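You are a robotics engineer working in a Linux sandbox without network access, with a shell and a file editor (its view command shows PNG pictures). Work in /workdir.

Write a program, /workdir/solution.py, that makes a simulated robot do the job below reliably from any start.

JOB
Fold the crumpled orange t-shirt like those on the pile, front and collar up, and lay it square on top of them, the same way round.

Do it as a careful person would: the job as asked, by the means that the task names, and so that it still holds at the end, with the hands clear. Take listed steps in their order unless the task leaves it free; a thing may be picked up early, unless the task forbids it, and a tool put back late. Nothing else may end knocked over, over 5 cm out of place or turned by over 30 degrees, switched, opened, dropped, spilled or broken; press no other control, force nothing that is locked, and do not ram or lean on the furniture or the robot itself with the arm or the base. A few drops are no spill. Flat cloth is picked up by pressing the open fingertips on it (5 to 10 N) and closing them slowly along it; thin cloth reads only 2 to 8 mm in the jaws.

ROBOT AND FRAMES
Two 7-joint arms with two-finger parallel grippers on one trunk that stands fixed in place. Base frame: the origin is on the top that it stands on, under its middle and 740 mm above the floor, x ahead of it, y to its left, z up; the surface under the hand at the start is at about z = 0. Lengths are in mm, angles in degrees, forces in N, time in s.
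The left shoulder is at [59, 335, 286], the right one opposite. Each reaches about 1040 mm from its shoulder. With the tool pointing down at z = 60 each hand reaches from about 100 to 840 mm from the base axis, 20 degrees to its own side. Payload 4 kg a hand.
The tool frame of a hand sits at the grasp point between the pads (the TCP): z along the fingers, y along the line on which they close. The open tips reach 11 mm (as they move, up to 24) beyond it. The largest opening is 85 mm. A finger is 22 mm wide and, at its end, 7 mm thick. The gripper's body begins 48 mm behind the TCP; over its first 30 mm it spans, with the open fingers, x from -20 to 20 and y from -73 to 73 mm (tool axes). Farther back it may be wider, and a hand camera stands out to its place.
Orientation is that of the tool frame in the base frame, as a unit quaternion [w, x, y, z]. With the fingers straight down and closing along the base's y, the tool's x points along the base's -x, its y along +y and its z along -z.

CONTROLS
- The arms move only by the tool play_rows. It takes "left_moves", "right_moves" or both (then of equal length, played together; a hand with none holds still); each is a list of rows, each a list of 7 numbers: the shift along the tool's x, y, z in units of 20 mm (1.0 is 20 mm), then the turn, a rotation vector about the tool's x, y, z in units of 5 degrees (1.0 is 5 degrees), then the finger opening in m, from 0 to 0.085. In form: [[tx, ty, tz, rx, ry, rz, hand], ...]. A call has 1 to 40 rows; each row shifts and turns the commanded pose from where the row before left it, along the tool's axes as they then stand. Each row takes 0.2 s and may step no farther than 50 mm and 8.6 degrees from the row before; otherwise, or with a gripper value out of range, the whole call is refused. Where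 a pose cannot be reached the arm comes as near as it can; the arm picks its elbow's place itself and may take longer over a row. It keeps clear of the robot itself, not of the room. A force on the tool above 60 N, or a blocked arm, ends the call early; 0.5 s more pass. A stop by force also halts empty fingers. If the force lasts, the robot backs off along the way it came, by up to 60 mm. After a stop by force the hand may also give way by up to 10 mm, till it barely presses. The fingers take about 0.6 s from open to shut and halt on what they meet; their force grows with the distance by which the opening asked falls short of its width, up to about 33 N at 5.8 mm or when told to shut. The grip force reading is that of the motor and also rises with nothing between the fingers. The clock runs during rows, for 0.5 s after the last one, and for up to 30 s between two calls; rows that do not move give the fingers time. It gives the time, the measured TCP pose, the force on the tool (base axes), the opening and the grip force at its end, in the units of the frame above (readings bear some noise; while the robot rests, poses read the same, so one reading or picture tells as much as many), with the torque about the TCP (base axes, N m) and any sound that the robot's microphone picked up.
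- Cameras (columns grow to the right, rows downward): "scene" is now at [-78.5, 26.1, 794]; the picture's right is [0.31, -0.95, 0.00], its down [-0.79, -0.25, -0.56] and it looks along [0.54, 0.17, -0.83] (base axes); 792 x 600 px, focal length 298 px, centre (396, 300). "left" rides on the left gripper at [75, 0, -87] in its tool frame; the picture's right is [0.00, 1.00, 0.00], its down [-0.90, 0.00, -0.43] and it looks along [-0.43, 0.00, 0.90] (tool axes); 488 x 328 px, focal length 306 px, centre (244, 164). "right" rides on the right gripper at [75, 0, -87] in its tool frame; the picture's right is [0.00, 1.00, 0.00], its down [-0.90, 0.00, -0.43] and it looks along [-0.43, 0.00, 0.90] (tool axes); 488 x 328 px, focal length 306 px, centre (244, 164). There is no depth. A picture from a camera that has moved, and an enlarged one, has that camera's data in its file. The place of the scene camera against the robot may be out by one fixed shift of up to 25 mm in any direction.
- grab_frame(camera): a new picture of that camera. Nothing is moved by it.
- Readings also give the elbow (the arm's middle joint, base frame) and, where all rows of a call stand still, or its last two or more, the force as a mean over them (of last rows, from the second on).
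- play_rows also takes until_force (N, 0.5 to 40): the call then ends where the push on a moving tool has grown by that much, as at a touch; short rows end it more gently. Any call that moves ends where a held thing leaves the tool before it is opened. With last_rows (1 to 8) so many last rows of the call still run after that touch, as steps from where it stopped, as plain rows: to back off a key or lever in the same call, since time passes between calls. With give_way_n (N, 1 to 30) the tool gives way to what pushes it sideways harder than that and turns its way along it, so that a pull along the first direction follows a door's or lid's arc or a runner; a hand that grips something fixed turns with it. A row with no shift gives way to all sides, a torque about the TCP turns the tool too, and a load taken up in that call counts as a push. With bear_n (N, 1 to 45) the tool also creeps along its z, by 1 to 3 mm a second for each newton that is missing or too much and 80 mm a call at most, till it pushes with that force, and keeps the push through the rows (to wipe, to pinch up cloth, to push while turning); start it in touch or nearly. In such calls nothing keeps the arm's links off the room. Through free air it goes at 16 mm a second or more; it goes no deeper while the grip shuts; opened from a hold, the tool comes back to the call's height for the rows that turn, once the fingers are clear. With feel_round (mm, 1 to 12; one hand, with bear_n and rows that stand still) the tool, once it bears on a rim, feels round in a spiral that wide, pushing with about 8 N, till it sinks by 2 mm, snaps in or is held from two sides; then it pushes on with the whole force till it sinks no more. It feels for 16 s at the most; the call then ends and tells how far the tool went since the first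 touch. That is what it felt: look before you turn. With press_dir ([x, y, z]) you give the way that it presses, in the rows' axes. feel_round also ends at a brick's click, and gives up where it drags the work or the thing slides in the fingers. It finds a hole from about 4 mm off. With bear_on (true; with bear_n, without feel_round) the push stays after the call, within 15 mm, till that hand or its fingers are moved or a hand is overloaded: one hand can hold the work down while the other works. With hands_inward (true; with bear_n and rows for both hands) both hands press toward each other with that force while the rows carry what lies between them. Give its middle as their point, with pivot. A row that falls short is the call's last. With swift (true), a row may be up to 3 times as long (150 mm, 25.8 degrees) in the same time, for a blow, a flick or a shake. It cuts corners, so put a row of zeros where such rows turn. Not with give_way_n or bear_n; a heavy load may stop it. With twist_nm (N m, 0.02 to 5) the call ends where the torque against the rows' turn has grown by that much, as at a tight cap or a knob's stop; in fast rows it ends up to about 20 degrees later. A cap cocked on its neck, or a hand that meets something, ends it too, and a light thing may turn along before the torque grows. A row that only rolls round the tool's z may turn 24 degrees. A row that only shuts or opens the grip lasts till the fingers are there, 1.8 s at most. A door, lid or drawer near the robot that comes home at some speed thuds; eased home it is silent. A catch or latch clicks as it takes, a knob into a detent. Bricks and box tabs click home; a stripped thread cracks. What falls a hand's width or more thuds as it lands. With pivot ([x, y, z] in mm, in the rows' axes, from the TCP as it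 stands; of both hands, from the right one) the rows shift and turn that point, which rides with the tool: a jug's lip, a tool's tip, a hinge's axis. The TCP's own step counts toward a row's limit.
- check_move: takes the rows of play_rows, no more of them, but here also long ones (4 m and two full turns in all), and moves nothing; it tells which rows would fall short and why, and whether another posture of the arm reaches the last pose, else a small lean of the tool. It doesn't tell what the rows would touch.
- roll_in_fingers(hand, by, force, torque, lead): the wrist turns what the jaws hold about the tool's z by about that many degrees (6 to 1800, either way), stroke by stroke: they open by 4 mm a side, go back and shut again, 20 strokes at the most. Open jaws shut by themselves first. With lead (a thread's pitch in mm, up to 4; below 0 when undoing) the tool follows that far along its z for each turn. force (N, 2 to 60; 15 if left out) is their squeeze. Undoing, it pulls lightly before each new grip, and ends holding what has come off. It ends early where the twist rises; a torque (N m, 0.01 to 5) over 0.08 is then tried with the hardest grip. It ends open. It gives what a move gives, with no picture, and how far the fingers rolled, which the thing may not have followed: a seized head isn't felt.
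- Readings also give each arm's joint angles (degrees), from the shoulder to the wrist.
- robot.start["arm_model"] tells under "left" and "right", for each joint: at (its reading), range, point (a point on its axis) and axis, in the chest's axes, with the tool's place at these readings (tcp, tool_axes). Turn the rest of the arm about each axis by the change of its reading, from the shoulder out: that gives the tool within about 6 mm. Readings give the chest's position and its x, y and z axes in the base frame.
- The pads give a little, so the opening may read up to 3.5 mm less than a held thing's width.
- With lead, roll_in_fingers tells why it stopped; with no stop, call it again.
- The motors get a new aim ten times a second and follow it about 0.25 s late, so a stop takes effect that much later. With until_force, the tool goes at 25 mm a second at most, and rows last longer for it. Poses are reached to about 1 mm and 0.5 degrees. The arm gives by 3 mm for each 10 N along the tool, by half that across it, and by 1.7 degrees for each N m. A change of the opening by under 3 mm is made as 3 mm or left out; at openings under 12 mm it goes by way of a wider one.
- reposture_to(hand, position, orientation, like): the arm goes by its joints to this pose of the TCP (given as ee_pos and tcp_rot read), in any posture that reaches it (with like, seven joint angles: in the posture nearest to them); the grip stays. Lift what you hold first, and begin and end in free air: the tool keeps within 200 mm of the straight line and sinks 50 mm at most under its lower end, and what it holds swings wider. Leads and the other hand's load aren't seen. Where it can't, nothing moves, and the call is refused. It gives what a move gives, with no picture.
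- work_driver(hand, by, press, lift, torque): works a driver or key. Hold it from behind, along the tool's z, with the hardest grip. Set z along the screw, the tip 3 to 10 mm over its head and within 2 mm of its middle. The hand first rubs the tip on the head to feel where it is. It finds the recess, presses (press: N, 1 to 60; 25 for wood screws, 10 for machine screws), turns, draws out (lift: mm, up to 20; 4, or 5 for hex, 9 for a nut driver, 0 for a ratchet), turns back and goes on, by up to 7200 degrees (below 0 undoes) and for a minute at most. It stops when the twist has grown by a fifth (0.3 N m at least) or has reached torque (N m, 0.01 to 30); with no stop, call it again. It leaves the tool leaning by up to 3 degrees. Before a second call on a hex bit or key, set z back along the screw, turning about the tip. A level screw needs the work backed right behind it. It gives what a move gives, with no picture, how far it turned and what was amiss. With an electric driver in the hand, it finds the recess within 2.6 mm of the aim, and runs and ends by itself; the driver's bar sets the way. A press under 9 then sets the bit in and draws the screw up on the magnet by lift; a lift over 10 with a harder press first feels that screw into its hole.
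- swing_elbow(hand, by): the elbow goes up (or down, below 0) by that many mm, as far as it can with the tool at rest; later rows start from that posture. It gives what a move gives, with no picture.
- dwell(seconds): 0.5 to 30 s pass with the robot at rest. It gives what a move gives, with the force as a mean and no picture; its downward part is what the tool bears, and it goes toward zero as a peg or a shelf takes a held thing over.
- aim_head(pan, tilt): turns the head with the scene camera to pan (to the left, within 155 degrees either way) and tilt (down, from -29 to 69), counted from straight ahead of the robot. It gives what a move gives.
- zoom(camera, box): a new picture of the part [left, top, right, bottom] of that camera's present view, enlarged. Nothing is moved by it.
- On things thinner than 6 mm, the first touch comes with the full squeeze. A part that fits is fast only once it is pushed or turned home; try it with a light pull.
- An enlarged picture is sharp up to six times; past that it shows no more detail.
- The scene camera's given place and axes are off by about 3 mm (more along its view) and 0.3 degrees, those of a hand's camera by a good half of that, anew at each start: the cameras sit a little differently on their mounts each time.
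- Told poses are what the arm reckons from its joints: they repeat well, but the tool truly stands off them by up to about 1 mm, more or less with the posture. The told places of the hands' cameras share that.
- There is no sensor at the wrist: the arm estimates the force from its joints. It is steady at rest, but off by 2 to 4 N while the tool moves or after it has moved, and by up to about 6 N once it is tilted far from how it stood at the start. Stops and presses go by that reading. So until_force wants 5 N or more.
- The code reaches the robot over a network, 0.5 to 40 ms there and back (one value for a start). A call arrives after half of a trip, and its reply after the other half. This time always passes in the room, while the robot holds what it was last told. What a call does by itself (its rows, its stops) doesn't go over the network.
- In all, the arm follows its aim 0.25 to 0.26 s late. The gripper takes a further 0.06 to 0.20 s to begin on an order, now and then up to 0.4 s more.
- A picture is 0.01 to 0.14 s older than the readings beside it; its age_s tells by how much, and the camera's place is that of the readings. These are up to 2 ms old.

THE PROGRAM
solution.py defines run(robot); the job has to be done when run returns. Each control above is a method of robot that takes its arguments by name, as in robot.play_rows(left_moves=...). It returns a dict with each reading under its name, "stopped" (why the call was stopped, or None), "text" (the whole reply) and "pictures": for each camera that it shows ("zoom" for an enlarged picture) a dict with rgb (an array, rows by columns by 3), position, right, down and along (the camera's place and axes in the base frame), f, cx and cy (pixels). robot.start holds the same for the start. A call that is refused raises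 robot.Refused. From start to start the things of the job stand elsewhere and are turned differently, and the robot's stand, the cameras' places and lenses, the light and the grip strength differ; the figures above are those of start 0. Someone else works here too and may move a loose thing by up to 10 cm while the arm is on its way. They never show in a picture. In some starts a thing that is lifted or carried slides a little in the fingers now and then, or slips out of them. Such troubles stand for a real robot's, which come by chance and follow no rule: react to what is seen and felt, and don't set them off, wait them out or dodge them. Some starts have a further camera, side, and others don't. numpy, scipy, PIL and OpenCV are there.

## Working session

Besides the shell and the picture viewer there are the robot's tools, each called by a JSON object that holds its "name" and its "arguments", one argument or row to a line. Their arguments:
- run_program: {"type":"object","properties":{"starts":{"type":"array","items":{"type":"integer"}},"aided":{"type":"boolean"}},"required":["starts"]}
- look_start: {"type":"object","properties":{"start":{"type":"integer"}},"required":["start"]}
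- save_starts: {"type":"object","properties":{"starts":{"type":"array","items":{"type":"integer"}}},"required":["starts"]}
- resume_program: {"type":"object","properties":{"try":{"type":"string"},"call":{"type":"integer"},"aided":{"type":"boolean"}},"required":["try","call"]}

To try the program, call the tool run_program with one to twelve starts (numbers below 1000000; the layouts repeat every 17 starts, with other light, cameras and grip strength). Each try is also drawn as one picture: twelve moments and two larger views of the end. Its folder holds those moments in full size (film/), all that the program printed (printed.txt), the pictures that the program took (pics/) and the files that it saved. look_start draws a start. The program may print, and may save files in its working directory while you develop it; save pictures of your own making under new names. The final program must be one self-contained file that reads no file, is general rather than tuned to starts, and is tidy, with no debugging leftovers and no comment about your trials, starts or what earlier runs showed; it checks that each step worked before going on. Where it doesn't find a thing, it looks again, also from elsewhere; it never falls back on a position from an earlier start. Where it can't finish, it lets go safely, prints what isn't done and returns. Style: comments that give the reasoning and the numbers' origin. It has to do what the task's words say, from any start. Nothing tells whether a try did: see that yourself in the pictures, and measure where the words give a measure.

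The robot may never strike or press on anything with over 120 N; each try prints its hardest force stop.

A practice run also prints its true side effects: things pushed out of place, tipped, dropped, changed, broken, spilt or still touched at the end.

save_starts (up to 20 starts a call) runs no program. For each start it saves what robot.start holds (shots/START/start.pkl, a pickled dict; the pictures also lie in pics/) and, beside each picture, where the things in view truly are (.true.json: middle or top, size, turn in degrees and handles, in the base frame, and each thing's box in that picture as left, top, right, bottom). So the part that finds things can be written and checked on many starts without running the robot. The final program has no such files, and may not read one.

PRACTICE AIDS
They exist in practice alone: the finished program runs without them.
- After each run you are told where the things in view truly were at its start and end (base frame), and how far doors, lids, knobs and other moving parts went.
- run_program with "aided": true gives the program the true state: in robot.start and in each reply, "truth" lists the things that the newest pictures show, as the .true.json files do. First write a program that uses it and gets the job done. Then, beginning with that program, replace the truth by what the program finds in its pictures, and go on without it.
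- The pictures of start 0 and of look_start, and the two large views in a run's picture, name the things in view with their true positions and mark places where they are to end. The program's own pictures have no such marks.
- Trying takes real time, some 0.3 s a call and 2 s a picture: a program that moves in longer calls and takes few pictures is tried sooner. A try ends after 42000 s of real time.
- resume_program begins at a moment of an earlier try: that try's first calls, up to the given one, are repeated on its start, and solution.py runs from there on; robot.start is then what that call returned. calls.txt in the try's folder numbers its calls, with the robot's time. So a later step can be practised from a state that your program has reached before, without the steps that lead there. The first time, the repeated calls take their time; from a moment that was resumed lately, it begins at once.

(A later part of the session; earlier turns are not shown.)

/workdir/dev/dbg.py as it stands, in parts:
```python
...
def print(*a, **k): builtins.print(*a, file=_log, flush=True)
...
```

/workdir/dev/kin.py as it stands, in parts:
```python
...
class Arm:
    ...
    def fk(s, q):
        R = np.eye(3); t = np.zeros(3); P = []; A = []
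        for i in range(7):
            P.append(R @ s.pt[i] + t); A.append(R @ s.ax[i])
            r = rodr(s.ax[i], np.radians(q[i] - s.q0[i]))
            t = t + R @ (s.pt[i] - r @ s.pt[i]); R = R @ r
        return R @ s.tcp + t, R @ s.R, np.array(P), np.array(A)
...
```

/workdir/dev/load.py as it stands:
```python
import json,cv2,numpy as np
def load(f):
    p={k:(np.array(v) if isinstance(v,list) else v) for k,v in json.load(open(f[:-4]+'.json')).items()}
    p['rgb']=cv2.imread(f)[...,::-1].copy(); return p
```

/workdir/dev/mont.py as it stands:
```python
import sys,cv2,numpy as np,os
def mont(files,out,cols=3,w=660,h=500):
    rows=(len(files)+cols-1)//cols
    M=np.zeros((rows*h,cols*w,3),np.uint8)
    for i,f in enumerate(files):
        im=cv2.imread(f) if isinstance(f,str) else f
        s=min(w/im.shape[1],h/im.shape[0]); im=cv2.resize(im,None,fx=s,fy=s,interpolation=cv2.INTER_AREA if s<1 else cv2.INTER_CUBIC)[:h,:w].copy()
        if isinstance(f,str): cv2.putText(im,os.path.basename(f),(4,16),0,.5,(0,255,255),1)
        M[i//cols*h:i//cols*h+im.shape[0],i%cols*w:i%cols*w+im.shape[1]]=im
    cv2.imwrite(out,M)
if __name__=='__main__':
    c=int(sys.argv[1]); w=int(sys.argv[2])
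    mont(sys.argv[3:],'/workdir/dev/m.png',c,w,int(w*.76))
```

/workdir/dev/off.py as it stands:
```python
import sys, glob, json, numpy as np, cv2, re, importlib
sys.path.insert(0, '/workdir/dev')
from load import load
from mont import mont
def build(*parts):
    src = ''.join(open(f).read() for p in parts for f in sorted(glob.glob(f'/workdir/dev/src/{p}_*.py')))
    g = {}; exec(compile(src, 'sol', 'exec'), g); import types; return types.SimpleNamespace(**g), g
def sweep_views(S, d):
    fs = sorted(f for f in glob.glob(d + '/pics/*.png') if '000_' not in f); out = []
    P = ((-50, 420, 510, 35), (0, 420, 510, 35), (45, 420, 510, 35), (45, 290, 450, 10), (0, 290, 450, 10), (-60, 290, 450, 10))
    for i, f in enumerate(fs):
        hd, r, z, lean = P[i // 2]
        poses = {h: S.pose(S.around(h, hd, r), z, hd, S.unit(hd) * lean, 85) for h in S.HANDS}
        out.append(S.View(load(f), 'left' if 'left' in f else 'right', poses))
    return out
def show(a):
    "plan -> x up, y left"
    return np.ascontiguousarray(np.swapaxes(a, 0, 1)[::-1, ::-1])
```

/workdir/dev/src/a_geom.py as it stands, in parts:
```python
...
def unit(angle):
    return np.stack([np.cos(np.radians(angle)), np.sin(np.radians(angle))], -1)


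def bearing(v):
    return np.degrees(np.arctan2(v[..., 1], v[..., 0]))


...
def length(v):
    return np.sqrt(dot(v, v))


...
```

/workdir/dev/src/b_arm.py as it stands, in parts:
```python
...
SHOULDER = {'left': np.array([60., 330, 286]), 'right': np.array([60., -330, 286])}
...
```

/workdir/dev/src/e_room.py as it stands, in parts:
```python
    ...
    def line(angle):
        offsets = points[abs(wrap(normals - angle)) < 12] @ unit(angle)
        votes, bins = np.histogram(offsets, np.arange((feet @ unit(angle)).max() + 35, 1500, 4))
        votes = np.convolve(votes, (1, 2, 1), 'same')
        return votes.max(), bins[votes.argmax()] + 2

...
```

View /workdir/runs/019_start0/film.png

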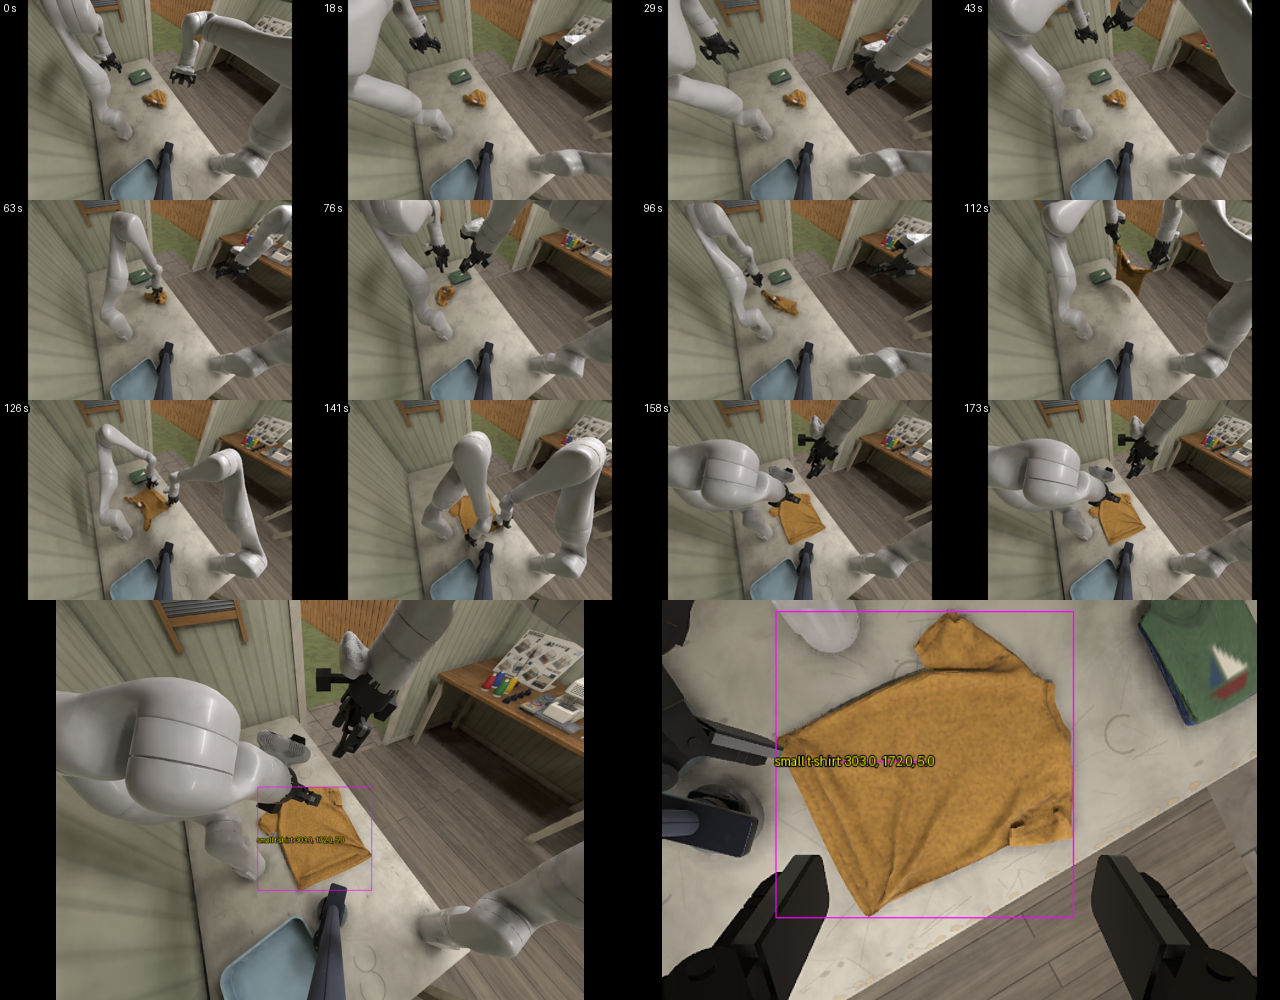

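```bash
cd /workdir/dev; cat kin.py; cat > t9.py <<'E'
from off import *
import pickle
from kin import Arm
S, g = build('[a-c]'); np.set_printoptions(precision=0, suppress=True, linewidth=250)
k = sys.argv[1]; h = sys.argv[2]; lo, hi = int(sys.argv[3]), int(sys.argv[4])
st = pickle.load(open(f'../shots/{k.split("start")[1]}/start.pkl', 'rb')); A = Arm(st, h)
for l in open(f'../runs/{k}/log.txt'):
    m = re.match(r'#(\d+) \[.*?\] (\w+)', l)
    if not m or not lo <= int(m[1]) <= hi: continue
    q = np.array(eval(re.findall(r'q(\[.*?\])', l)[h == 'right']), float)
    out = A.fk(q); p, R = out[0], out[1]
    w = p - 310 * R[:, 2]; line = w - S.SHOULDER[h]; reach = S.length(line); r = S.length(line[:2])
    rise = np.arctan2(line[2], r) + np.arccos((421**2 + reach**2 - 314**2) / (2 * 421 * reach)); e = S.SHOULDER[h] + 421 * np.r_[line[:2] / r * np.cos(rise), np.sin(rise)]
    sg = -1 if h == 'left' else 1
    er = S.SHOULDER[h] + 421 * np.r_[S.unit(sg * q[0]) * np.sin(np.radians(q[1])), np.cos(np.radians(q[1]))]
    print(m[1], m[2].ljust(11), q, 'tcp', p, 'whead', round(float(S.bearing(line))), 'r', round(r), 'bend', round(90 - np.degrees(rise)), 'elbow', e, 'real', er, 'off', round(float(S.length(e - er))), 'v', round((e[1]-e[0])/2**.5), round((er[1]-er[0])/2**.5))
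E
python3 t9.py 019_start29 left 1 47; python3 t9.py 019_start0 left 20 74
```

```text
import numpy as np
from scipy.spatial.transform import Rotation as Rot
def rodr(a, t):
    K = np.array([[0, -a[2], a[1]], [a[2], 0, -a[0]], [-a[1], a[0], 0]])
    return np.eye(3) + np.sin(t) * K + (1 - np.cos(t)) * K @ K
class Arm:
    def __init__(s, start, h):
        m = start['arm_model'][h]; c = np.array(start['chest position'])
        s.q0 = np.array(m['at']); s.lim = np.array(m['range'])
        s.pt = np.array(m['point']) + c; s.ax = np.array(m['axis']); s.ax /= np.linalg.norm(s.ax, axis=1)[:, None]
        s.tcp = np.array(m['tcp']) + c; s.R = np.array(m['tool_axes']).T
    def fk(s, q):
        R = np.eye(3); t = np.zeros(3); P = []; A = []
        for i in range(7):
            P.append(R @ s.pt[i] + t); A.append(R @ s.ax[i])
            r = rodr(s.ax[i], np.radians(q[i] - s.q0[i]))
            t = t + R @ (s.pt[i] - r @ s.pt[i]); R = R @ r
        return R @ s.tcp + t, R @ s.R, np.array(P), np.array(A)
    def ik(s, p, Q, q, it=60, pull=0.3):
        q = np.array(q, float)
        for k in range(it):
            x, R, P, A = s.fk(q)
            e = np.r_[(p - x) / 300, Rot.from_matrix(Q @ R.T).as_rotvec()]
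            J = np.vstack([np.cross(A, x - P).T / 300, A.T])
            Ji = J.T @ np.linalg.inv(J @ J.T + 1e-3 * np.eye(6))
            g = np.zeros(7); g[2] = -np.radians(q[2]) * pull
            d = Ji @ e + (np.eye(7) - Ji @ J) @ g * (k < it - 10)
            d *= min(1, .3 / (np.abs(d).max() + 1e-9))
            q = np.clip(q + np.degrees(d), s.lim[:, 0], s.lim[:, 1])
        x, R, P, A = s.fk(q)
        return q, np.linalg.norm(p - x), np.degrees(Rot.from_matrix(Q @ R.T).magnitude()), P
1 sweep4      [  -3.    5.   30.   96.   -9.   84. -146.] tcp [361. 461. 341.] whead 30 r 347 bend 5 elbow [ 93. 349. 705.] real [ 97. 332. 705.] off 18 v 181 166
2 straighten0 [-22. -11.   1.  95.   0.  71.   0.] tcp [395. 471. 451.] whead 23 r 232 bend -11 elbow [-14. 299. 699.] real [-14. 300. 699.] off 1 v 221 222
3 straighten0 [-22. -11.   1.  95.   0.  71.   0.] tcp [395. 471. 451.] whead 23 r 232 bend -11 elbow [-14. 299. 699.] real [-14. 300. 699.] off 1 v 221 222
4 sweep12     [ 10. -10. -29.  85. -11.  69.  10.] tcp [332.  13. 521.] whead -49 r 239 bend -9 elbow [ 17. 380. 702.] real [-12. 343. 701.] off 47 v 257 251
7 sweep8      [-10.  -9.  -7.  86.  -3.  68.   2.] tcp [477. 332. 518.] whead 1 r 240 bend -9 elbow [ -6. 329. 702.] real [ -5. 319. 702.] off 11 v 237 229
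10 sweep8      [-31. -10.  11.  87.   4.  68.  -3.] tcp [351. 625. 516.] whead 45 r 237 bend -9 elbow [ 11. 281. 701.] real [ -3. 292. 701.] off 18 v 191 209
13 sweep4      [-31. -10.  11.  88.   2.  92.  -3.] tcp [267. 535. 460.] whead 45 r 238 bend -9 elbow [ 12. 281. 701.] real [ -3. 292. 701.] off 18 v 191 209
16 sweep6      [-12. -10.  -9.  88.  -2.  92.   3.] tcp [347. 329. 460.] whead 0 r 234 bend -10 elbow [-13. 331. 701.] real [-12. 315. 701.] off 16 v 243 231
19 sweep8      [  9. -12. -36.  87.  -9.  94.  13.] tcp [205.  85. 459.] whead -60 r 237 bend -10 elbow [ 24. 391. 701.] real [-26. 344. 698.] off 69 v 259 262
22 look_at23   [-21.  32. -18.  46.  12.  86.  -6.] tcp [657. 474. 420.] whead 13 r 522 bend 31 elbow [270. 379. 647.] real [268. 410. 643.] off 31 v 77 100
25 look_at7    [-34.  18. -32.  86. -12.  80.  11.] tcp [470. 295. 338.] whead 11 r 417 bend 15 elbow [168. 350. 692.] real [168. 403. 686.] off 53 v 129 166
27 approach9   [ 17.  29. -22. 109.  18.  46. -49.] tcp [406. 122. 124.] whead -33 r 407 bend 27 elbow [220. 226. 661.] real [255. 270. 654.] off 57 v 4 11
29 pinch4      [ 24.  42. -18. 109.  24.  34. -58.] tcp [405.  84.  27.] whead -36 r 430 bend 40 elbow [279. 169. 608.] real [317. 215. 599.] off 61 v -78 -72
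30 pinch7      [ 20.  40. -18. 113.  25.  32. -55.] tcp [404. 119.  30.] whead -33 r 409 bend 38 elbow [279. 189. 617.] real [314. 237. 609.] off 60 v -64 -54
31 carry15     [ 12. -12. -28.  78. -18. 101. -13.] tcp [187.  70. 519.] whead -54 r 214 bend -11 elbow [ 15. 393. 700.] real [-26. 348. 698.] off 60 v 267 264
32 perform16   [ -2.  47. -10.  91.  11.  43. -40.] tcp [575. 293.  35.] whead -4 r 516 bend 46 elbow [364. 308. 577.] real [368. 341. 573.] off 33 v -40 -19
33 release7    [ -4.  44. -11.  81.  10.  56. -36.] tcp [607. 311. 104.] whead -2 r 547 bend 43 elbow [348. 318. 592.] real [352. 350. 589.] off 33 v -21 -1
34 look_at9    [ -6.  14. -12.  70.  -3.  96. -44.] tcp [468. 279. 421.] whead -3 r 410 bend 13 elbow [158. 325. 695.] real [161. 341. 694.] off 16 v 118 127
40 approach11  [-35. -16.   7. 111.   3.  72. -48.] tcp [249. 521. 361.] whead 45 r 200 bend -16 elbow [-20. 250. 691.] real [-35. 263. 691.] off 20 v 191 211
42 pinch4      [-35. -16.   7. 111.   3.  72. -48.] tcp [249. 521. 361.] whead 45 r 200 bend -16 elbow [-20. 250. 691.] real [-35. 263. 691.] off 20 v 191 211
43 pinch7      [-35. -16.   7. 111.   3.  72. -48.] tcp [249. 521. 361.] whead 45 r 200 bend -16 elbow [-20. 250. 691.] real [-35. 263. 691.] off 20 v 191 211
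44 carry16     [-35. -16.   7. 111.   3.  72. -48.] tcp [249. 521. 361.] whead 45 r 200 bend -16 elbow [-20. 250. 691.] real [-35. 263. 691.] off 20 v 191 211
45 perform16   [-35. -16.   7. 111.   3.  72. -48.] tcp [249. 521. 361.] whead 45 r 200 bend -16 elbow [-20. 250. 691.] real [-35. 263. 691.] off 20 v 191 211
46 release7    [-35. -16.   7. 111.   3.  72. -48.] tcp [249. 521. 361.] whead 45 r 200 bend -16 elbow [-20. 250. 691.] real [-35. 263. 691.] off 20 v 191 211
47 look_at14   [ -5. -38. -36. 113.   4.  75. -44.] tcp [236. 218. 405.] whead -87 r 169 bend -20 elbow [ 52. 474. 682.] real [-198.  307.  618.] off 307 v 298 358
22 look_at23   [-27.  14. -17.  76.   6.  66.  -4.] tcp [582. 464. 417.] whead 14 r 409 bend 13 elbow [152. 354. 696.] real [151. 376. 694.] off 23 v 142 159
25 look_at6    [-28.  28. -24.  54.  -7. 101.   1.] tcp [542. 371. 420.] whead 16 r 496 bend 26 elbow [239. 381. 664.] real [235. 423. 658.] off 42 v 101 133
27 approach11  [  15.   26.   -2.  111.    2.   41. -108.] tcp [453. 215. 125.] whead -17 r 398 bend 26 elbow [236. 277. 665.] real [238. 282. 664.] off 5 v 29 31
29 pinch4      [  16.   35.   -2.  121.    4.   22. -111.] tcp [422. 217.  34.] whead -18 r 369 bend 35 elbow [290. 257. 631.] real [292. 263. 631.] off 7 v -23 -20
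30 pinch7      [  15.   37.   -2.  115.    3.   26. -109.] tcp [454. 213.  35.] whead -17 r 400 bend 37 elbow [302. 258. 623.] real [305. 264. 622.] off 7 v -32 -29
31 pinch1      [  15.   37.   -2.  115.    3.   26. -109.] tcp [454. 213.  35.] whead -17 r 400 bend 37 elbow [302. 258. 623.] real [305. 264. 622.] off 7 v -32 -29
32 carry15     [  32.  -13.  -18.   81.    3.   95. -107.] tcp [244. 111. 515.] whead -61 r 202 bend -12 elbow [ 15. 409. 697.] real [-20. 380. 696.] off 46 v 278 283
33 perform16   [-19.  37.  17. 115. -20.  31. -87.] tcp [405. 536.  40.] whead 31 r 403 bend 36 elbow [275. 458. 625.] real [300. 412. 622.] off 52 v 130 80
34 release7    [-18.  31.  22. 108. -16.  44. -88.] tcp [414. 563. 109.] whead 33 r 424 bend 30 elbow [237. 446. 650.] real [266. 397. 647.] off 57 v 148 92
35 look_at11   [ -4.  16.  17.  84.  -4.  96. -84.] tcp [391. 424. 340.] whead 16 r 426 bend 16 elbow [171. 363. 691.] real [176. 338. 691.] off 25 v 135 115
38 look_at3    [ -4.  18.  23.  81.   7.  88. -95.] tcp [413. 534. 344.] whead 20 r 439 bend 18 elbow [180. 374. 687.] real [190. 339. 686.] off 36 v 137 106
40 approach12  [-34.  20.  16. 128. -24.  44. -28.] tcp [290. 484. 116.] whead 47 r 312 bend 20 elbow [159. 434. 682.] real [179. 411. 682.] off 31 v 195 163
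42 pinch4      [-46.  34.   5. 135. -38.  24. -10.] tcp [273. 482.  26.] whead 50 r 296 bend 34 elbow [213. 510. 635.] real [224. 499. 635.] off 15 v 210 195
43 pinch7      [-42.  34.   7. 133. -38.  26. -15.] tcp [289. 483.  28.] whead 47 r 307 bend 34 elbow [221. 503. 635.] real [235. 488. 635.] off 21 v 200 179
44 carry18     [  2. -11. -32.  76.  -8. 102. -54.] tcp [250. 121. 518.] whead -49 r 221 bend -9 elbow [ 15. 381. 701.] real [-20. 333. 699.] off 60 v 259 250
45 perform16   [-30.  36.  -1. 116.   1.  28. -66.] tcp [405. 522.  39.] whead 29 r 395 bend 36 elbow [276. 450. 627.] real [274. 454. 627.] off 4 v 123 127
46 release7    [-33.  31.   0. 107.   0.  42. -63.] tcp [419. 562. 103.] whead 33 r 427 bend 31 elbow [242. 448. 647.] real [242. 448. 647.] off 1 v 145 146
47 look_at10   [-17.  15.  -1.  84.   0.  96. -89.] tcp [386. 423. 344.] whead 16 r 419 bend 15 elbow [165. 360. 693.] real [164. 362. 693.] off 2 v 138 140
53 approach16  [-49.  31. -22. 107.  13.  47.  37.] tcp [404. 547. 118.] whead 33 r 420 bend 29 elbow [230. 442. 655.] real [202. 494. 647.] off 59 v 150 206
56 pinch4      [-48.  42. -18. 109.  19.  33.  34.] tcp [410. 569.  27.] whead 36 r 430 bend 40 elbow [281. 488. 608.] real [248. 539. 599.] off 61 v 147 206
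57 pinch7      [-45.  40. -17. 112.  19.  32.  31.] tcp [404. 548.  32.] whead 33 r 414 bend 38 elbow [279. 473. 616.] real [251. 521. 609.] off 57 v 137 191
58 pinch1      [-45.  40. -17. 112.  19.  32.  31.] tcp [404. 548.  32.] whead 33 r 414 bend 38 elbow [279. 473. 616.] real [251. 521. 609.] off 57 v 137 191
59 carry15     [ -9.  32. -29.  47.  19.  88.  21.] tcp [659. 300. 424.] whead -3 r 514 bend 30 elbow [267. 317. 652.] real [280. 365. 643.] off 50 v 36 60
60 perform17   [-42.  36. -20. 125.  28.  24.  34.] tcp [364. 483.  31.] whead 27 r 345 bend 34 elbow [269. 437. 635.] real [244. 496. 627.] off 64 v 119 178
61 release7    [-56.  25. -30. 124.  21.  35.  45.] tcp [341. 509. 106.] whead 33 r 329 bend 22 elbow [190. 414. 677.] real [159. 478. 668.] off 71 v 158 225
62 look_at10   [-75.  28. -62.  90.  -9.  87.  96.] tcp [395. 389. 341.] whead 35 r 418 bend 16 elbow [158. 398. 690.] real [111. 521. 658.] off 136 v 169 290
64 approach9   [-25.  43. -44.  95.  34.  59.  89.] tcp [524. 320. 117.] whead -2 r 477 bend 35 elbow [300. 323. 632.] real [320. 451. 594.] off 136 v 16 93
67 pinch4      [-19.  53. -38.  94.  42.  50.  83.] tcp [552. 308.  26.] whead -3 r 500 bend 46 elbow [362. 312. 579.] real [378. 439. 539.] off 135 v -35 44
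68 pinch7      [-21.  52. -38.  98.  42.  48.  82.] tcp [529. 317.  22.] whead -2 r 482 bend 45 elbow [356. 319. 585.] real [370. 449. 545.] off 137 v -27 56
69 pinch1      [-21.  52. -38.  98.  42.  48.  82.] tcp [529. 317.  22.] whead -2 r 482 bend 45 elbow [356. 319. 585.] real [370. 449. 545.] off 137 v -27 56
70 carry16     [-46.   7. -38.  75.   5. 100.  58.] tcp [392. 413. 447.] whead 13 r 345 bend 5 elbow [ 94. 338. 706.] real [ 96. 367. 704.] off 29 v 173 192
71 stretch3    [-47.   6. -37.  75.   4. 100.  61.] tcp [388. 417. 451.] whead 15 r 338 bend 4 elbow [ 88. 337. 706.] real [ 90. 362. 705.] off 25 v 176 192
72 perform20   [ 68.  35. -15. 138.   7.  26. -40.] tcp [ 67. 147.  31.] whead -80 r 277 bend 34 elbow [102. 100. 636.] real [150. 106. 631.] off 49 v -2 -31
73 release7    [ 70.  24. -20. 131.   1.  43. -41.] tcp [ 41. 121.  99.] whead -86 r 298 bend 22 elbow [ 71. 170. 675.] real [119. 169. 671.] off 47 v 70 36
74 look_at10   [ 59. -23. -27. 112.  21.  85. -74.] tcp [167. 159. 400.] whead -108 r 175 bend -19 elbow [103. 461. 684.] real [-25. 471. 674.] off 128 v 253 351
```

```bash
cd /workdir && ls && ls dev dev/src runs && wc -l dev/src/*.py dev/dbg.py && cat dev/build.sh
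```

```text
__pycache__
dev
pics
runs
shots
solution.py
start0
dev:
build.sh
dbg.py
e1.py
e10.py
e11.py
e2.py
e3.py
e4.py
e5.py
e6.py
e7.py
e8.py
e9.py
fake.py
k1.py
kin.py
last.sh
lib0.py
lib1.py
lib2.py
load.py
log.txt
m.png
m0.png
m1.png
m2.png
mont.py
o.png
o0.txt
o2.txt
off.py
ortho.py
s1.py
src
sum.sh
t1.py
t2.py
t3.py
t4.py
t5.py
t6.py
t7.py
t8.py
t9.py

dev/src:
a_geom.py
b_arm.py
c_robot.py
d_view.py
e_room.py
f_plan.py
g_shirt.py
h_hands.py
i_job.py

runs:
002_start1
003_start0
004_start0
004_start3
004_start6
005_start0
005_start2
009_start11
009_start2
009_start26
009_start28
009_start36
009_start43
009_start45
009_start53
009_start9
010_start11
011_start11
012_start11
013_start11
014_start11
015_start11
016_start11
017_start11
018_start0
018_start11
018_start14
018_start19
018_start2
018_start21
018_start26
018_start29
018_start3
018_start43
018_start6
018_start9
019_start0
019_start14
019_start19
019_start2
019_start21
019_start29
019_start3
019_start5
019_start6
019_start9
   96 dev/src/a_geom.py
  172 dev/src/b_arm.py
  120 dev/src/c_robot.py
  144 dev/src/d_view.py
  147 dev/src/e_room.py
  254 dev/src/f_plan.py
   90 dev/src/g_shirt.py
  259 dev/src/h_hands.py
  194 dev/src/i_job.py
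   72 dev/dbg.py
 1548 total
#!/bin/bash
# build.sh [try call [patch.py]]
cd /workdir; cat dev/src/*_*.py > solution.py
[ -n "$3" ] && cat $3 >> solution.py
cat dev/dbg.py >> solution.py
[ -n "$2" ] && echo "STATE_CALL = $2; STATE = '$(cat runs/$1/state_$2.txt)'" >> solution.py
python3 -m py_compile solution.py && wc -l solution.py
```

```bash
cd /workdir && cat dev/src/a_geom.py dev/src/b_arm.py dev/src/c_robot.py
```

```text
"""Fold a crumpled t-shirt with two arms and lay it square on its pile.

Lengths are in mm and angles in degrees, in the robot's base frame.
"""
import cv2
import numpy as np
from scipy import ndimage
from scipy.spatial.transform import Rotation

HANDS = ('left', 'right')
OTHER = {'left': 'right', 'right': 'left'}


class Trouble(Exception):
    """A step did not work; the caller lets go, looks again and starts over."""


# ---------------------------------------------------------------- geometry
# A frame is (x, y, turn) on the table.  A pose is seven numbers: the point
# between the fingertips (3), the bearing in which the hand camera stands out,
# the tilt of the fingers from straight down (a vector, 2) and the opening.

def unit(angle):
    return np.stack([np.cos(np.radians(angle)), np.sin(np.radians(angle))], -1)


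def bearing(v):
    return np.degrees(np.arctan2(v[..., 1], v[..., 0]))


def wrap(angle, period=360):
    return (angle + period / 2) % period - period / 2


def length(v):
    return np.sqrt(dot(v, v))


def dot(a, b):
    return np.einsum('...i,...i->...', a, b)


def at(xy, z):
    xy = np.asarray(xy, float)
    return np.concatenate([xy, np.broadcast_to(z, xy.shape[:-1])[..., None]], -1)


def turned(v, angle):
    v, (c, s) = np.asarray(v, float), np.moveaxis(unit(angle), -1, 0)
    return np.stack([c * v[..., 0] - s * v[..., 1], s * v[..., 0] + c * v[..., 1]], -1)


def to_world(frame, xy):
    return frame[..., :2] + turned(xy, frame[..., 2])


def to_local(frame, xy):
    return turned(xy - frame[..., :2], -frame[..., 2])


def pose(xy, z, camera, tilt=(0, 0), opening=0):
    return np.array([*xy, z, camera, *tilt, opening], float)


def placed(frame, local):
    """Poses given in a frame, as poses in the base frame."""
    xy = to_world(frame, local[..., :2])
    out = np.array(np.broadcast_to(local, xy.shape[:-1] + (7,)))
    out[..., :2], out[..., 4:6] = xy, turned(local[..., 4:6], frame[..., 2])
    out[..., 3] += frame[..., 2]
    return out


def changed(old, shift=(0, 0), z=None, opening=None):
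    new = old.copy()
    new[:2] += shift
    new[2] = old[2] if z is None else z
    new[6] = old[6] if opening is None else opening
    return new


def grid(*axes):
    return np.stack(np.meshgrid(*axes, indexing='ij'), -1).reshape(-1, len(axes)).astype(float)


def border(corners, step):
    """Points along a closed polygon, at most `step` apart."""
    corners = np.asarray(corners, float)
    return np.concatenate([np.linspace(a, b, int(length(b - a) // step) + 1, endpoint=False)
                           for a, b in zip(corners, np.roll(corners, -1, 0))])


def box(half_x, y0, y1):
    return np.array([(-half_x, y0), (half_x, y0), (half_x, y1), (-half_x, y1)], float)


# --------------------------------------------------------------- arm model
# Shoulders and link lengths are those of the robot's arm model.  Each arm is
# kept in an upright plane, elbow up, and is wrapped in balls for clearance.
SHOULDER = {'left': np.array([60., 330, 286]), 'right': np.array([60., -330, 286])}
UPPER_ARM, FOREARM, WRIST_TO_TCP = 421, 314, 310
CAMERA_AT = np.array([75., 0, -87])
BALLS = np.array([50, 50, 50, 48, 48, 46, 45, 40, 26, 26, 28, 28], float)
ARM_BALLS = 5                  # the first five balls lie above the wrist
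POSTS = ((60, 330, 50, 330), (60, -330, 50, 330), (0, 0, 42, 200), (-40, 0, 40, 900))  # x, y, radius, top
SHELF_HEIGHT, SHELF_DEPTH = 775, 195   # room left for what hangs on a wall above the work
LIMIT = 9                      # each term of the strain reaches this at its hard limit


def tip_length(opening):
    """The fingertips swing forward as they close: 11 mm past the TCP open, 24 mm shut."""
    return np.interp(opening, [20, 40, 60, 85], [24, 22.8, 19, 11])


def tool_axes(poses):
    tilt = np.radians(poses[..., 4:6])
    size = length(tilt)
    z = at(tilt * np.sinc(size / np.pi)[..., None], -np.cos(size))
    level = at(unit(poses[..., 3]), 0)
    x = level - (dot(level, z) / (1 + np.cos(size)))[..., None] * (z - [0, 0, 1])
    return x, np.cross(z, x), z


def tool_frame(poses):
    """TCP and rotation matrix of poses."""
    x, y, z = tool_axes(poses)
    return poses[..., :3] - tip_length(poses[..., 6:]) * z, np.stack([x, y, z], -1)


def heading(hand, point):
    return bearing(point[..., :2] - SHOULDER[hand][:2])


def around(hand, angle, radius):
    return SHOULDER[hand][:2] + unit(angle) * np.asarray(radius)[..., None]


def excess(value, easy, hard):
    """0 up to the easy value, LIMIT at the hard one."""
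    return LIMIT * np.maximum((value - easy) / (hard - easy), 0) ** 2


def posture(hand, poses):
    """Balls round the arm, strain on its joints, and its three bends."""
    x, y, z = tool_axes(poses)
    tcp = poses[..., :3] - tip_length(poses[..., 6:]) * z
    wrist = tcp - WRIST_TO_TCP * z
    line = wrist - SHOULDER[hand]
    reach, radius = length(line), length(line[..., :2]) + 1e-6
    cosine = (UPPER_ARM ** 2 + reach ** 2 - FOREARM ** 2) / (2 * UPPER_ARM * reach)
    rise = np.arctan2(line[..., 2], radius) + np.arccos(np.clip(cosine, -1, 1))
    upper = at(line[..., :2] * (np.cos(rise) / radius)[..., None], np.sin(rise))
    elbow = SHOULDER[hand] + UPPER_ARM * upper
    fore = (wrist - elbow) / length(wrist - elbow)[..., None]
    bends = np.degrees([np.pi / 2 - rise, np.arccos(np.clip(dot(upper, fore), -1, 1)),
                        np.arccos(np.clip(dot(fore, z), -1, 1))])
    roll = np.degrees(np.arctan2(dot(fore, y), dot(fore, x)))
    # The joint ranges allow a reach of 243 to 735, a wrist bend of 117 and a
    # roll of 175.  A straight wrist, or one above the shoulder, is singular.
    strain = (excess(reach, 700, 730) + excess(reach, 280, 250) + excess(radius, 140, 70)
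              + excess(bends[2], 102, 115) + excess(bends[2], 25, 0) + excess(abs(roll), 150, 175)
              + excess(z[..., 2] - fore[..., 2], -.1, .3))
    spread = (18 + poses[..., 6:] / 3) * y
    balls = np.stack([elbow - 280 * upper, elbow - 140 * upper, elbow, (elbow + wrist) / 2, wrist,
                      tcp - 225 * z, tcp - 150 * z, tcp - 95 * z, tcp - 50 * z + spread, tcp - 50 * z - spread,
                      tcp - 100 * z + 72 * x + 22 * y, tcp - 100 * z + 72 * x - 22 * y], -2)
    return balls, strain, bends


def strain_of(hand, poses, walls):
    """Balls and strain of poses, counting the walls, the table and the robot's own posts."""
    balls, strain, _ = posture(hand, poses)
    height = balls[..., 2]
    gap = height - BALLS + 15                       # the table is the best known of them
    for normal, offset in walls:
        to_wall = offset - balls[..., :2] @ normal - BALLS
        to_shelf = np.maximum(to_wall - SHELF_DEPTH, SHELF_HEIGHT - height - BALLS) + 20
        gap = np.minimum(gap, np.minimum(to_wall, to_shelf))
    for x, y, radius, top in POSTS:
        first = ARM_BALLS if y == SHOULDER[hand][1] else 0
        to_post = length(at(balls[..., :2] - (x, y), np.maximum(height - top, 0))) - BALLS - radius
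        gap[..., first:] = np.minimum(gap, to_post)[..., first:]
    return balls, strain + excess(gap.min(-1), 50, 5)


def crowding(balls, others):
    """Strain from the nearness of the two arms."""
    balls, others, radii = (part.astype(np.float32) for part in (balls, others, BALLS))
    square = (dot(balls, balls)[..., :, None] + dot(others, others)[..., None, :]
              - 2 * balls @ np.swapaxes(others, -1, -2))
    gap = np.sqrt(np.maximum(square, 0)) - (radii[:, None] + radii)
    return excess(gap.reshape(*gap.shape[:-2], -1).min(-1), 45, 5)


def with_tilts(poses, tilts):
    out = np.array(np.broadcast_to(poses[..., None, :], poses.shape[:-1] + (tilts.shape[-2], 7)))
    out[..., 4:6] += tilts
    return out


def eased(hand, poses, walls, keep, pinching=False):
    """Each pose with the `keep` extra tilts that suit the arm best; their balls and their strain.

    Fingers that are to pinch may tip only about the line on which they close,
    so that both still meet the table.
    """
    if pinching:
        amounts = np.array([0, 7, -7, 14, -14, 22, -22])
        tilts, price = amounts[:, None] * unit(poses[..., 3:4]), (amounts / 14) ** 2
    else:
        amounts = np.array([(0, 0), (15, 0), (30, 0), (45, 0), (58, 0), (-15, 0), (-30, 0),
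                            (0, 18), (0, -18), (30, 25), (30, -25)])
        tilts, price = turned(amounts, heading(hand, poses)[..., None]), (length(amounts) / 40) ** 2
    options = with_tilts(poses, tilts)
    balls, strain = strain_of(hand, options, walls)
    best = (*np.indices(strain.shape[:-1] + (keep,))[:-1], np.argsort(strain + price)[..., :keep])
    return options[best], balls[best], (strain + price)[best]


TILTS = np.array(sorted((t for t in grid(*[np.arange(-64, 65, 8)] * 2) if length(t) < 66), key=length))
TILT_CHANGE = (length(TILTS[:, None] - TILTS) / 16) ** 2


def relieved(tracks, walls, still, exact):
    """Tilt the hands along their tracks so that the arms reach and keep clear.

    The tilts are chosen for a whole track at once (dynamic programming), one arm
    after the other.  Returns the tracks and the worst strain left on them.
    """
    tracks, moving = dict(tracks), [h for h in HANDS if h not in still]
    options = {h: with_tilts(tracks[h], TILTS) for h in moving}
    fits = {h: strain_of(h, options[h], walls) for h in moving}
    for turn, hand in enumerate(moving + moving[:-1]):
        balls, strain = fits[hand]
        if turn or len(moving) == 1:
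            strain = strain + crowding(balls, posture(OTHER[hand], tracks[OTHER[hand]])[0][:, None])
        cost = strain + (length(TILTS) / 40) ** 2
        cost[0, 1:] = 1e9
        cost[-1, 1:] += 1e9 * exact
        total, came = cost[0], []
        for row in cost[1:]:
            through = total + TILT_CHANGE
            came.append(through.argmin(1))
            total = through.min(1) + row
        choice = [total.argmin()]
        for back in came[::-1]:
            choice.insert(0, back[choice[0]])
        tilt = TILTS[choice]
        tilt[1:-1] = (tilt[:-2] + 2 * tilt[1:-1] + tilt[2:]) / 4
        tracks[hand] = options[hand][:, 0].copy()
        tracks[hand][:, 4:6] += tilt
    fits = {h: strain_of(h, tracks[h], walls) for h in HANDS}
    strain = np.maximum(np.max([fits[h][1] for h in moving], 0), crowding(fits['left'][0], fits['right'][0]))
    return tracks, strain[1:].max() - max(strain[0] - LIMIT / 2, 0)   # a way out of a tight spot is allowed


def paced(tracks, step, turn=8.):
    """Resample both tracks so that no row shifts by more than `step` or turns by more than `turn`."""
    effort = 1e-6
    for track in tracks.values():
        tcp, axes = tool_frame(track)
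        angle = np.degrees(Rotation.from_matrix(np.swapaxes(axes[:-1], 1, 2) @ axes[1:]).magnitude())
        effort = np.maximum(effort, np.maximum(length(np.diff(tcp, axis=0)) / step, angle / turn))
    clock = np.r_[0, np.cumsum(effort)]
    times = np.linspace(0, clock[-1], int(clock[-1]) + 2)
    return {h: np.stack([np.interp(times, clock, column) for column in track.T], 1) for h, track in tracks.items()}


# ------------------------------------------------------------------ motion
CLEAR = 95        # fingertip height for travel: above the pile, the heap and a low basket
OPEN = 85


class Arms:
    """Moves the two hands through poses and checks that they got there."""

    def __init__(self, robot):
        self.robot, self.walls, self.pose = robot, [], {}
        self.reading = robot.start
        for hand in HANDS:
            opening = self.reading[hand + '_opening']
            self.pose[hand] = pose((0, 0), 0, 0, opening=min(opening, OPEN) if opening > 15 else 0)
        self.take(robot.start)

    def measured(self, hand):
        w, x, y, z = self.reading[hand + '_tcp_rot']
        return np.array(self.reading[hand + '_ee_pos'], float), Rotation.from_quat([x, y, z, w]).as_matrix()

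    def take(self, reply):
        """Note a reply; the poses then are the measured ones."""
        self.reading = reply
        for hand in HANDS:
            tcp, axes = self.measured(hand)
            x, z, opening = axes[:, 0], axes[:, 2], self.pose[hand][6]
            level = x + x[2] / (1 - z[2]) * (z - [0, 0, 1])
            tip = tcp + tip_length(opening) * z
            camera = heading(hand, tip) + wrap(bearing(level) - heading(hand, tip))
            tilt = unit(bearing(z)) * np.degrees(np.arccos(min(-z[2], 1)))
            self.pose[hand] = pose(tip[:2], tip[2], camera, tilt, opening)

    def play(self, tracks, **options):
        """Play poses, one to a row."""
        for first in range(0, len(next(iter(tracks.values()))), 40):
            moves = {}
            for hand, track in tracks.items():
                track = np.array(track[first:first + 40])
                tcp, axes = (np.concatenate([[now], rest]) for now, rest in zip(self.measured(hand), tool_frame(track)))
                back = np.swapaxes(axes[:-1], 1, 2)
                shift = (back @ np.diff(tcp, axis=0)[..., None])[..., 0]
                turn = Rotation.from_matrix(back @ axes[1:]).as_rotvec(degrees=True)
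                moves[hand + '_moves'] = np.c_[shift / 20, turn / 5, np.clip(track[:, 6], 0, OPEN) / 1000].tolist()
                self.pose[hand] = track[-1]
            aims = dict(self.pose)
            try:
                self.take(self.robot.play_rows(**moves, **options))
            except self.robot.Refused as refusal:
                self.take(self.reading)
                raise Trouble(f'a move was refused: {refusal}')
            if options:
                return bool(self.reading['stopped'])
            if self.reading['stopped'] or any(length(aims[h][:3] - self.pose[h][:3]) > 15 for h in tracks):
                raise Trouble(f"a move ended early: {self.reading['stopped'] or 'a hand fell short'}")

    def plan(self, ways, step, exact=False):
        """Rows through the given poses, and their worst strain."""
        count = len(next(iter(ways.values())))
        tracks = {h: np.array([self.pose[h], *ways.get(h, [self.pose[h]] * count)]) for h in HANDS}
        for hand, track in tracks.items():
            # The camera's bearing is counted from the arm's heading, so that the
            # wrist never rolls through its stop.
            course = np.unwrap(heading(hand, track), period=360)
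            track[:, 3] = course + wrap(track[:, 3] - course)
        tracks, strain = relieved(paced(tracks, 45, 12), self.walls, [h for h in HANDS if h not in ways], exact)
        return {h: track[1:] for h, track in paced(tracks, step).items() if h in ways}, strain

    def move(self, ways, step=46, **options):
        """Go through poses; the openings change evenly on the way."""
        tracks, strain = self.plan(ways, step)
        if strain > 2 * LIMIT:
            raise Trouble('the arms cannot follow a move')
        return self.play(tracks, **options)

    def travel(self, goals):
        """Bring empty hands to poses: up, round their own shoulders, and if need be one after the other."""
        def swing(hand, pull):
            start, goal = self.pose[hand], goals[hand]
            start = changed(start, z=max(start[2], CLEAR - 5))
            share = np.linspace(0, 1, 7)
            course = np.array([heading(hand, p) for p in (start, goal)])
            radius = np.array([length(p[:2] - SHOULDER[hand][:2]) for p in (start, goal)])
            way = np.linspace(start, goal, 7)
            angle = np.interp(share, (0, 1), course)
            way[:, :2] = around(hand, angle, np.interp(share, (0, 1), radius) * (1 - pull * np.sin(np.pi * share)))
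            way[:, 3] = angle + np.interp(share, (0, 1), wrap([start[3], goal[3]] - course))
            way[:, 2] += 250 * max(pull, 0) * np.sin(np.pi * share)
            return list(way)

        best = None
        for pull, first in [(p, f) for f in (None, *goals) for p in (0, .25, -.2)]:
            ways = {h: swing(h, pull) for h in goals}
            if first:
                ways = {h: way + way[-1:] * 7 if h == first else way[:1] * 7 + way for h, way in ways.items()}
            tracks, strain = self.plan(ways, 46, exact=True)
            if best is None or strain < best[1] - 1:
                best = tracks, strain
            if strain < LIMIT / 2:
                break
        if best[1] > 2 * LIMIT:
            raise Trouble('no free way for the hands')
        self.play(best[0])

    def straighten(self, hand, goal):
        """Go to a pose by the joints, ending with the arm in its upright plane."""
        tcp, axes = tool_frame(goal)
        x, y, z, w = Rotation.from_matrix(axes).as_quat()
        shoulder, elbow, wrist = posture(hand, goal)[2]
        turn = heading(hand, goal) * (-1 if hand == 'left' else 1)
        try:
            self.take(self.robot.reposture_to(hand=hand, position=tcp.tolist(), orientation=np.array([w, x, y, z]).tolist(),
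                                              like=np.array([turn, shoulder, 0, elbow, 0, wrist, 0]).tolist()))
        except self.robot.Refused as refusal:
            raise Trouble(f'an arm could not be straightened: {refusal}')

    def holds(self, hand):
        """Shut and empty, the jaws read 0; the thinnest tuft of cloth keeps them 0.3 mm apart."""
        return self.reading[hand + '_opening'] > .15
```

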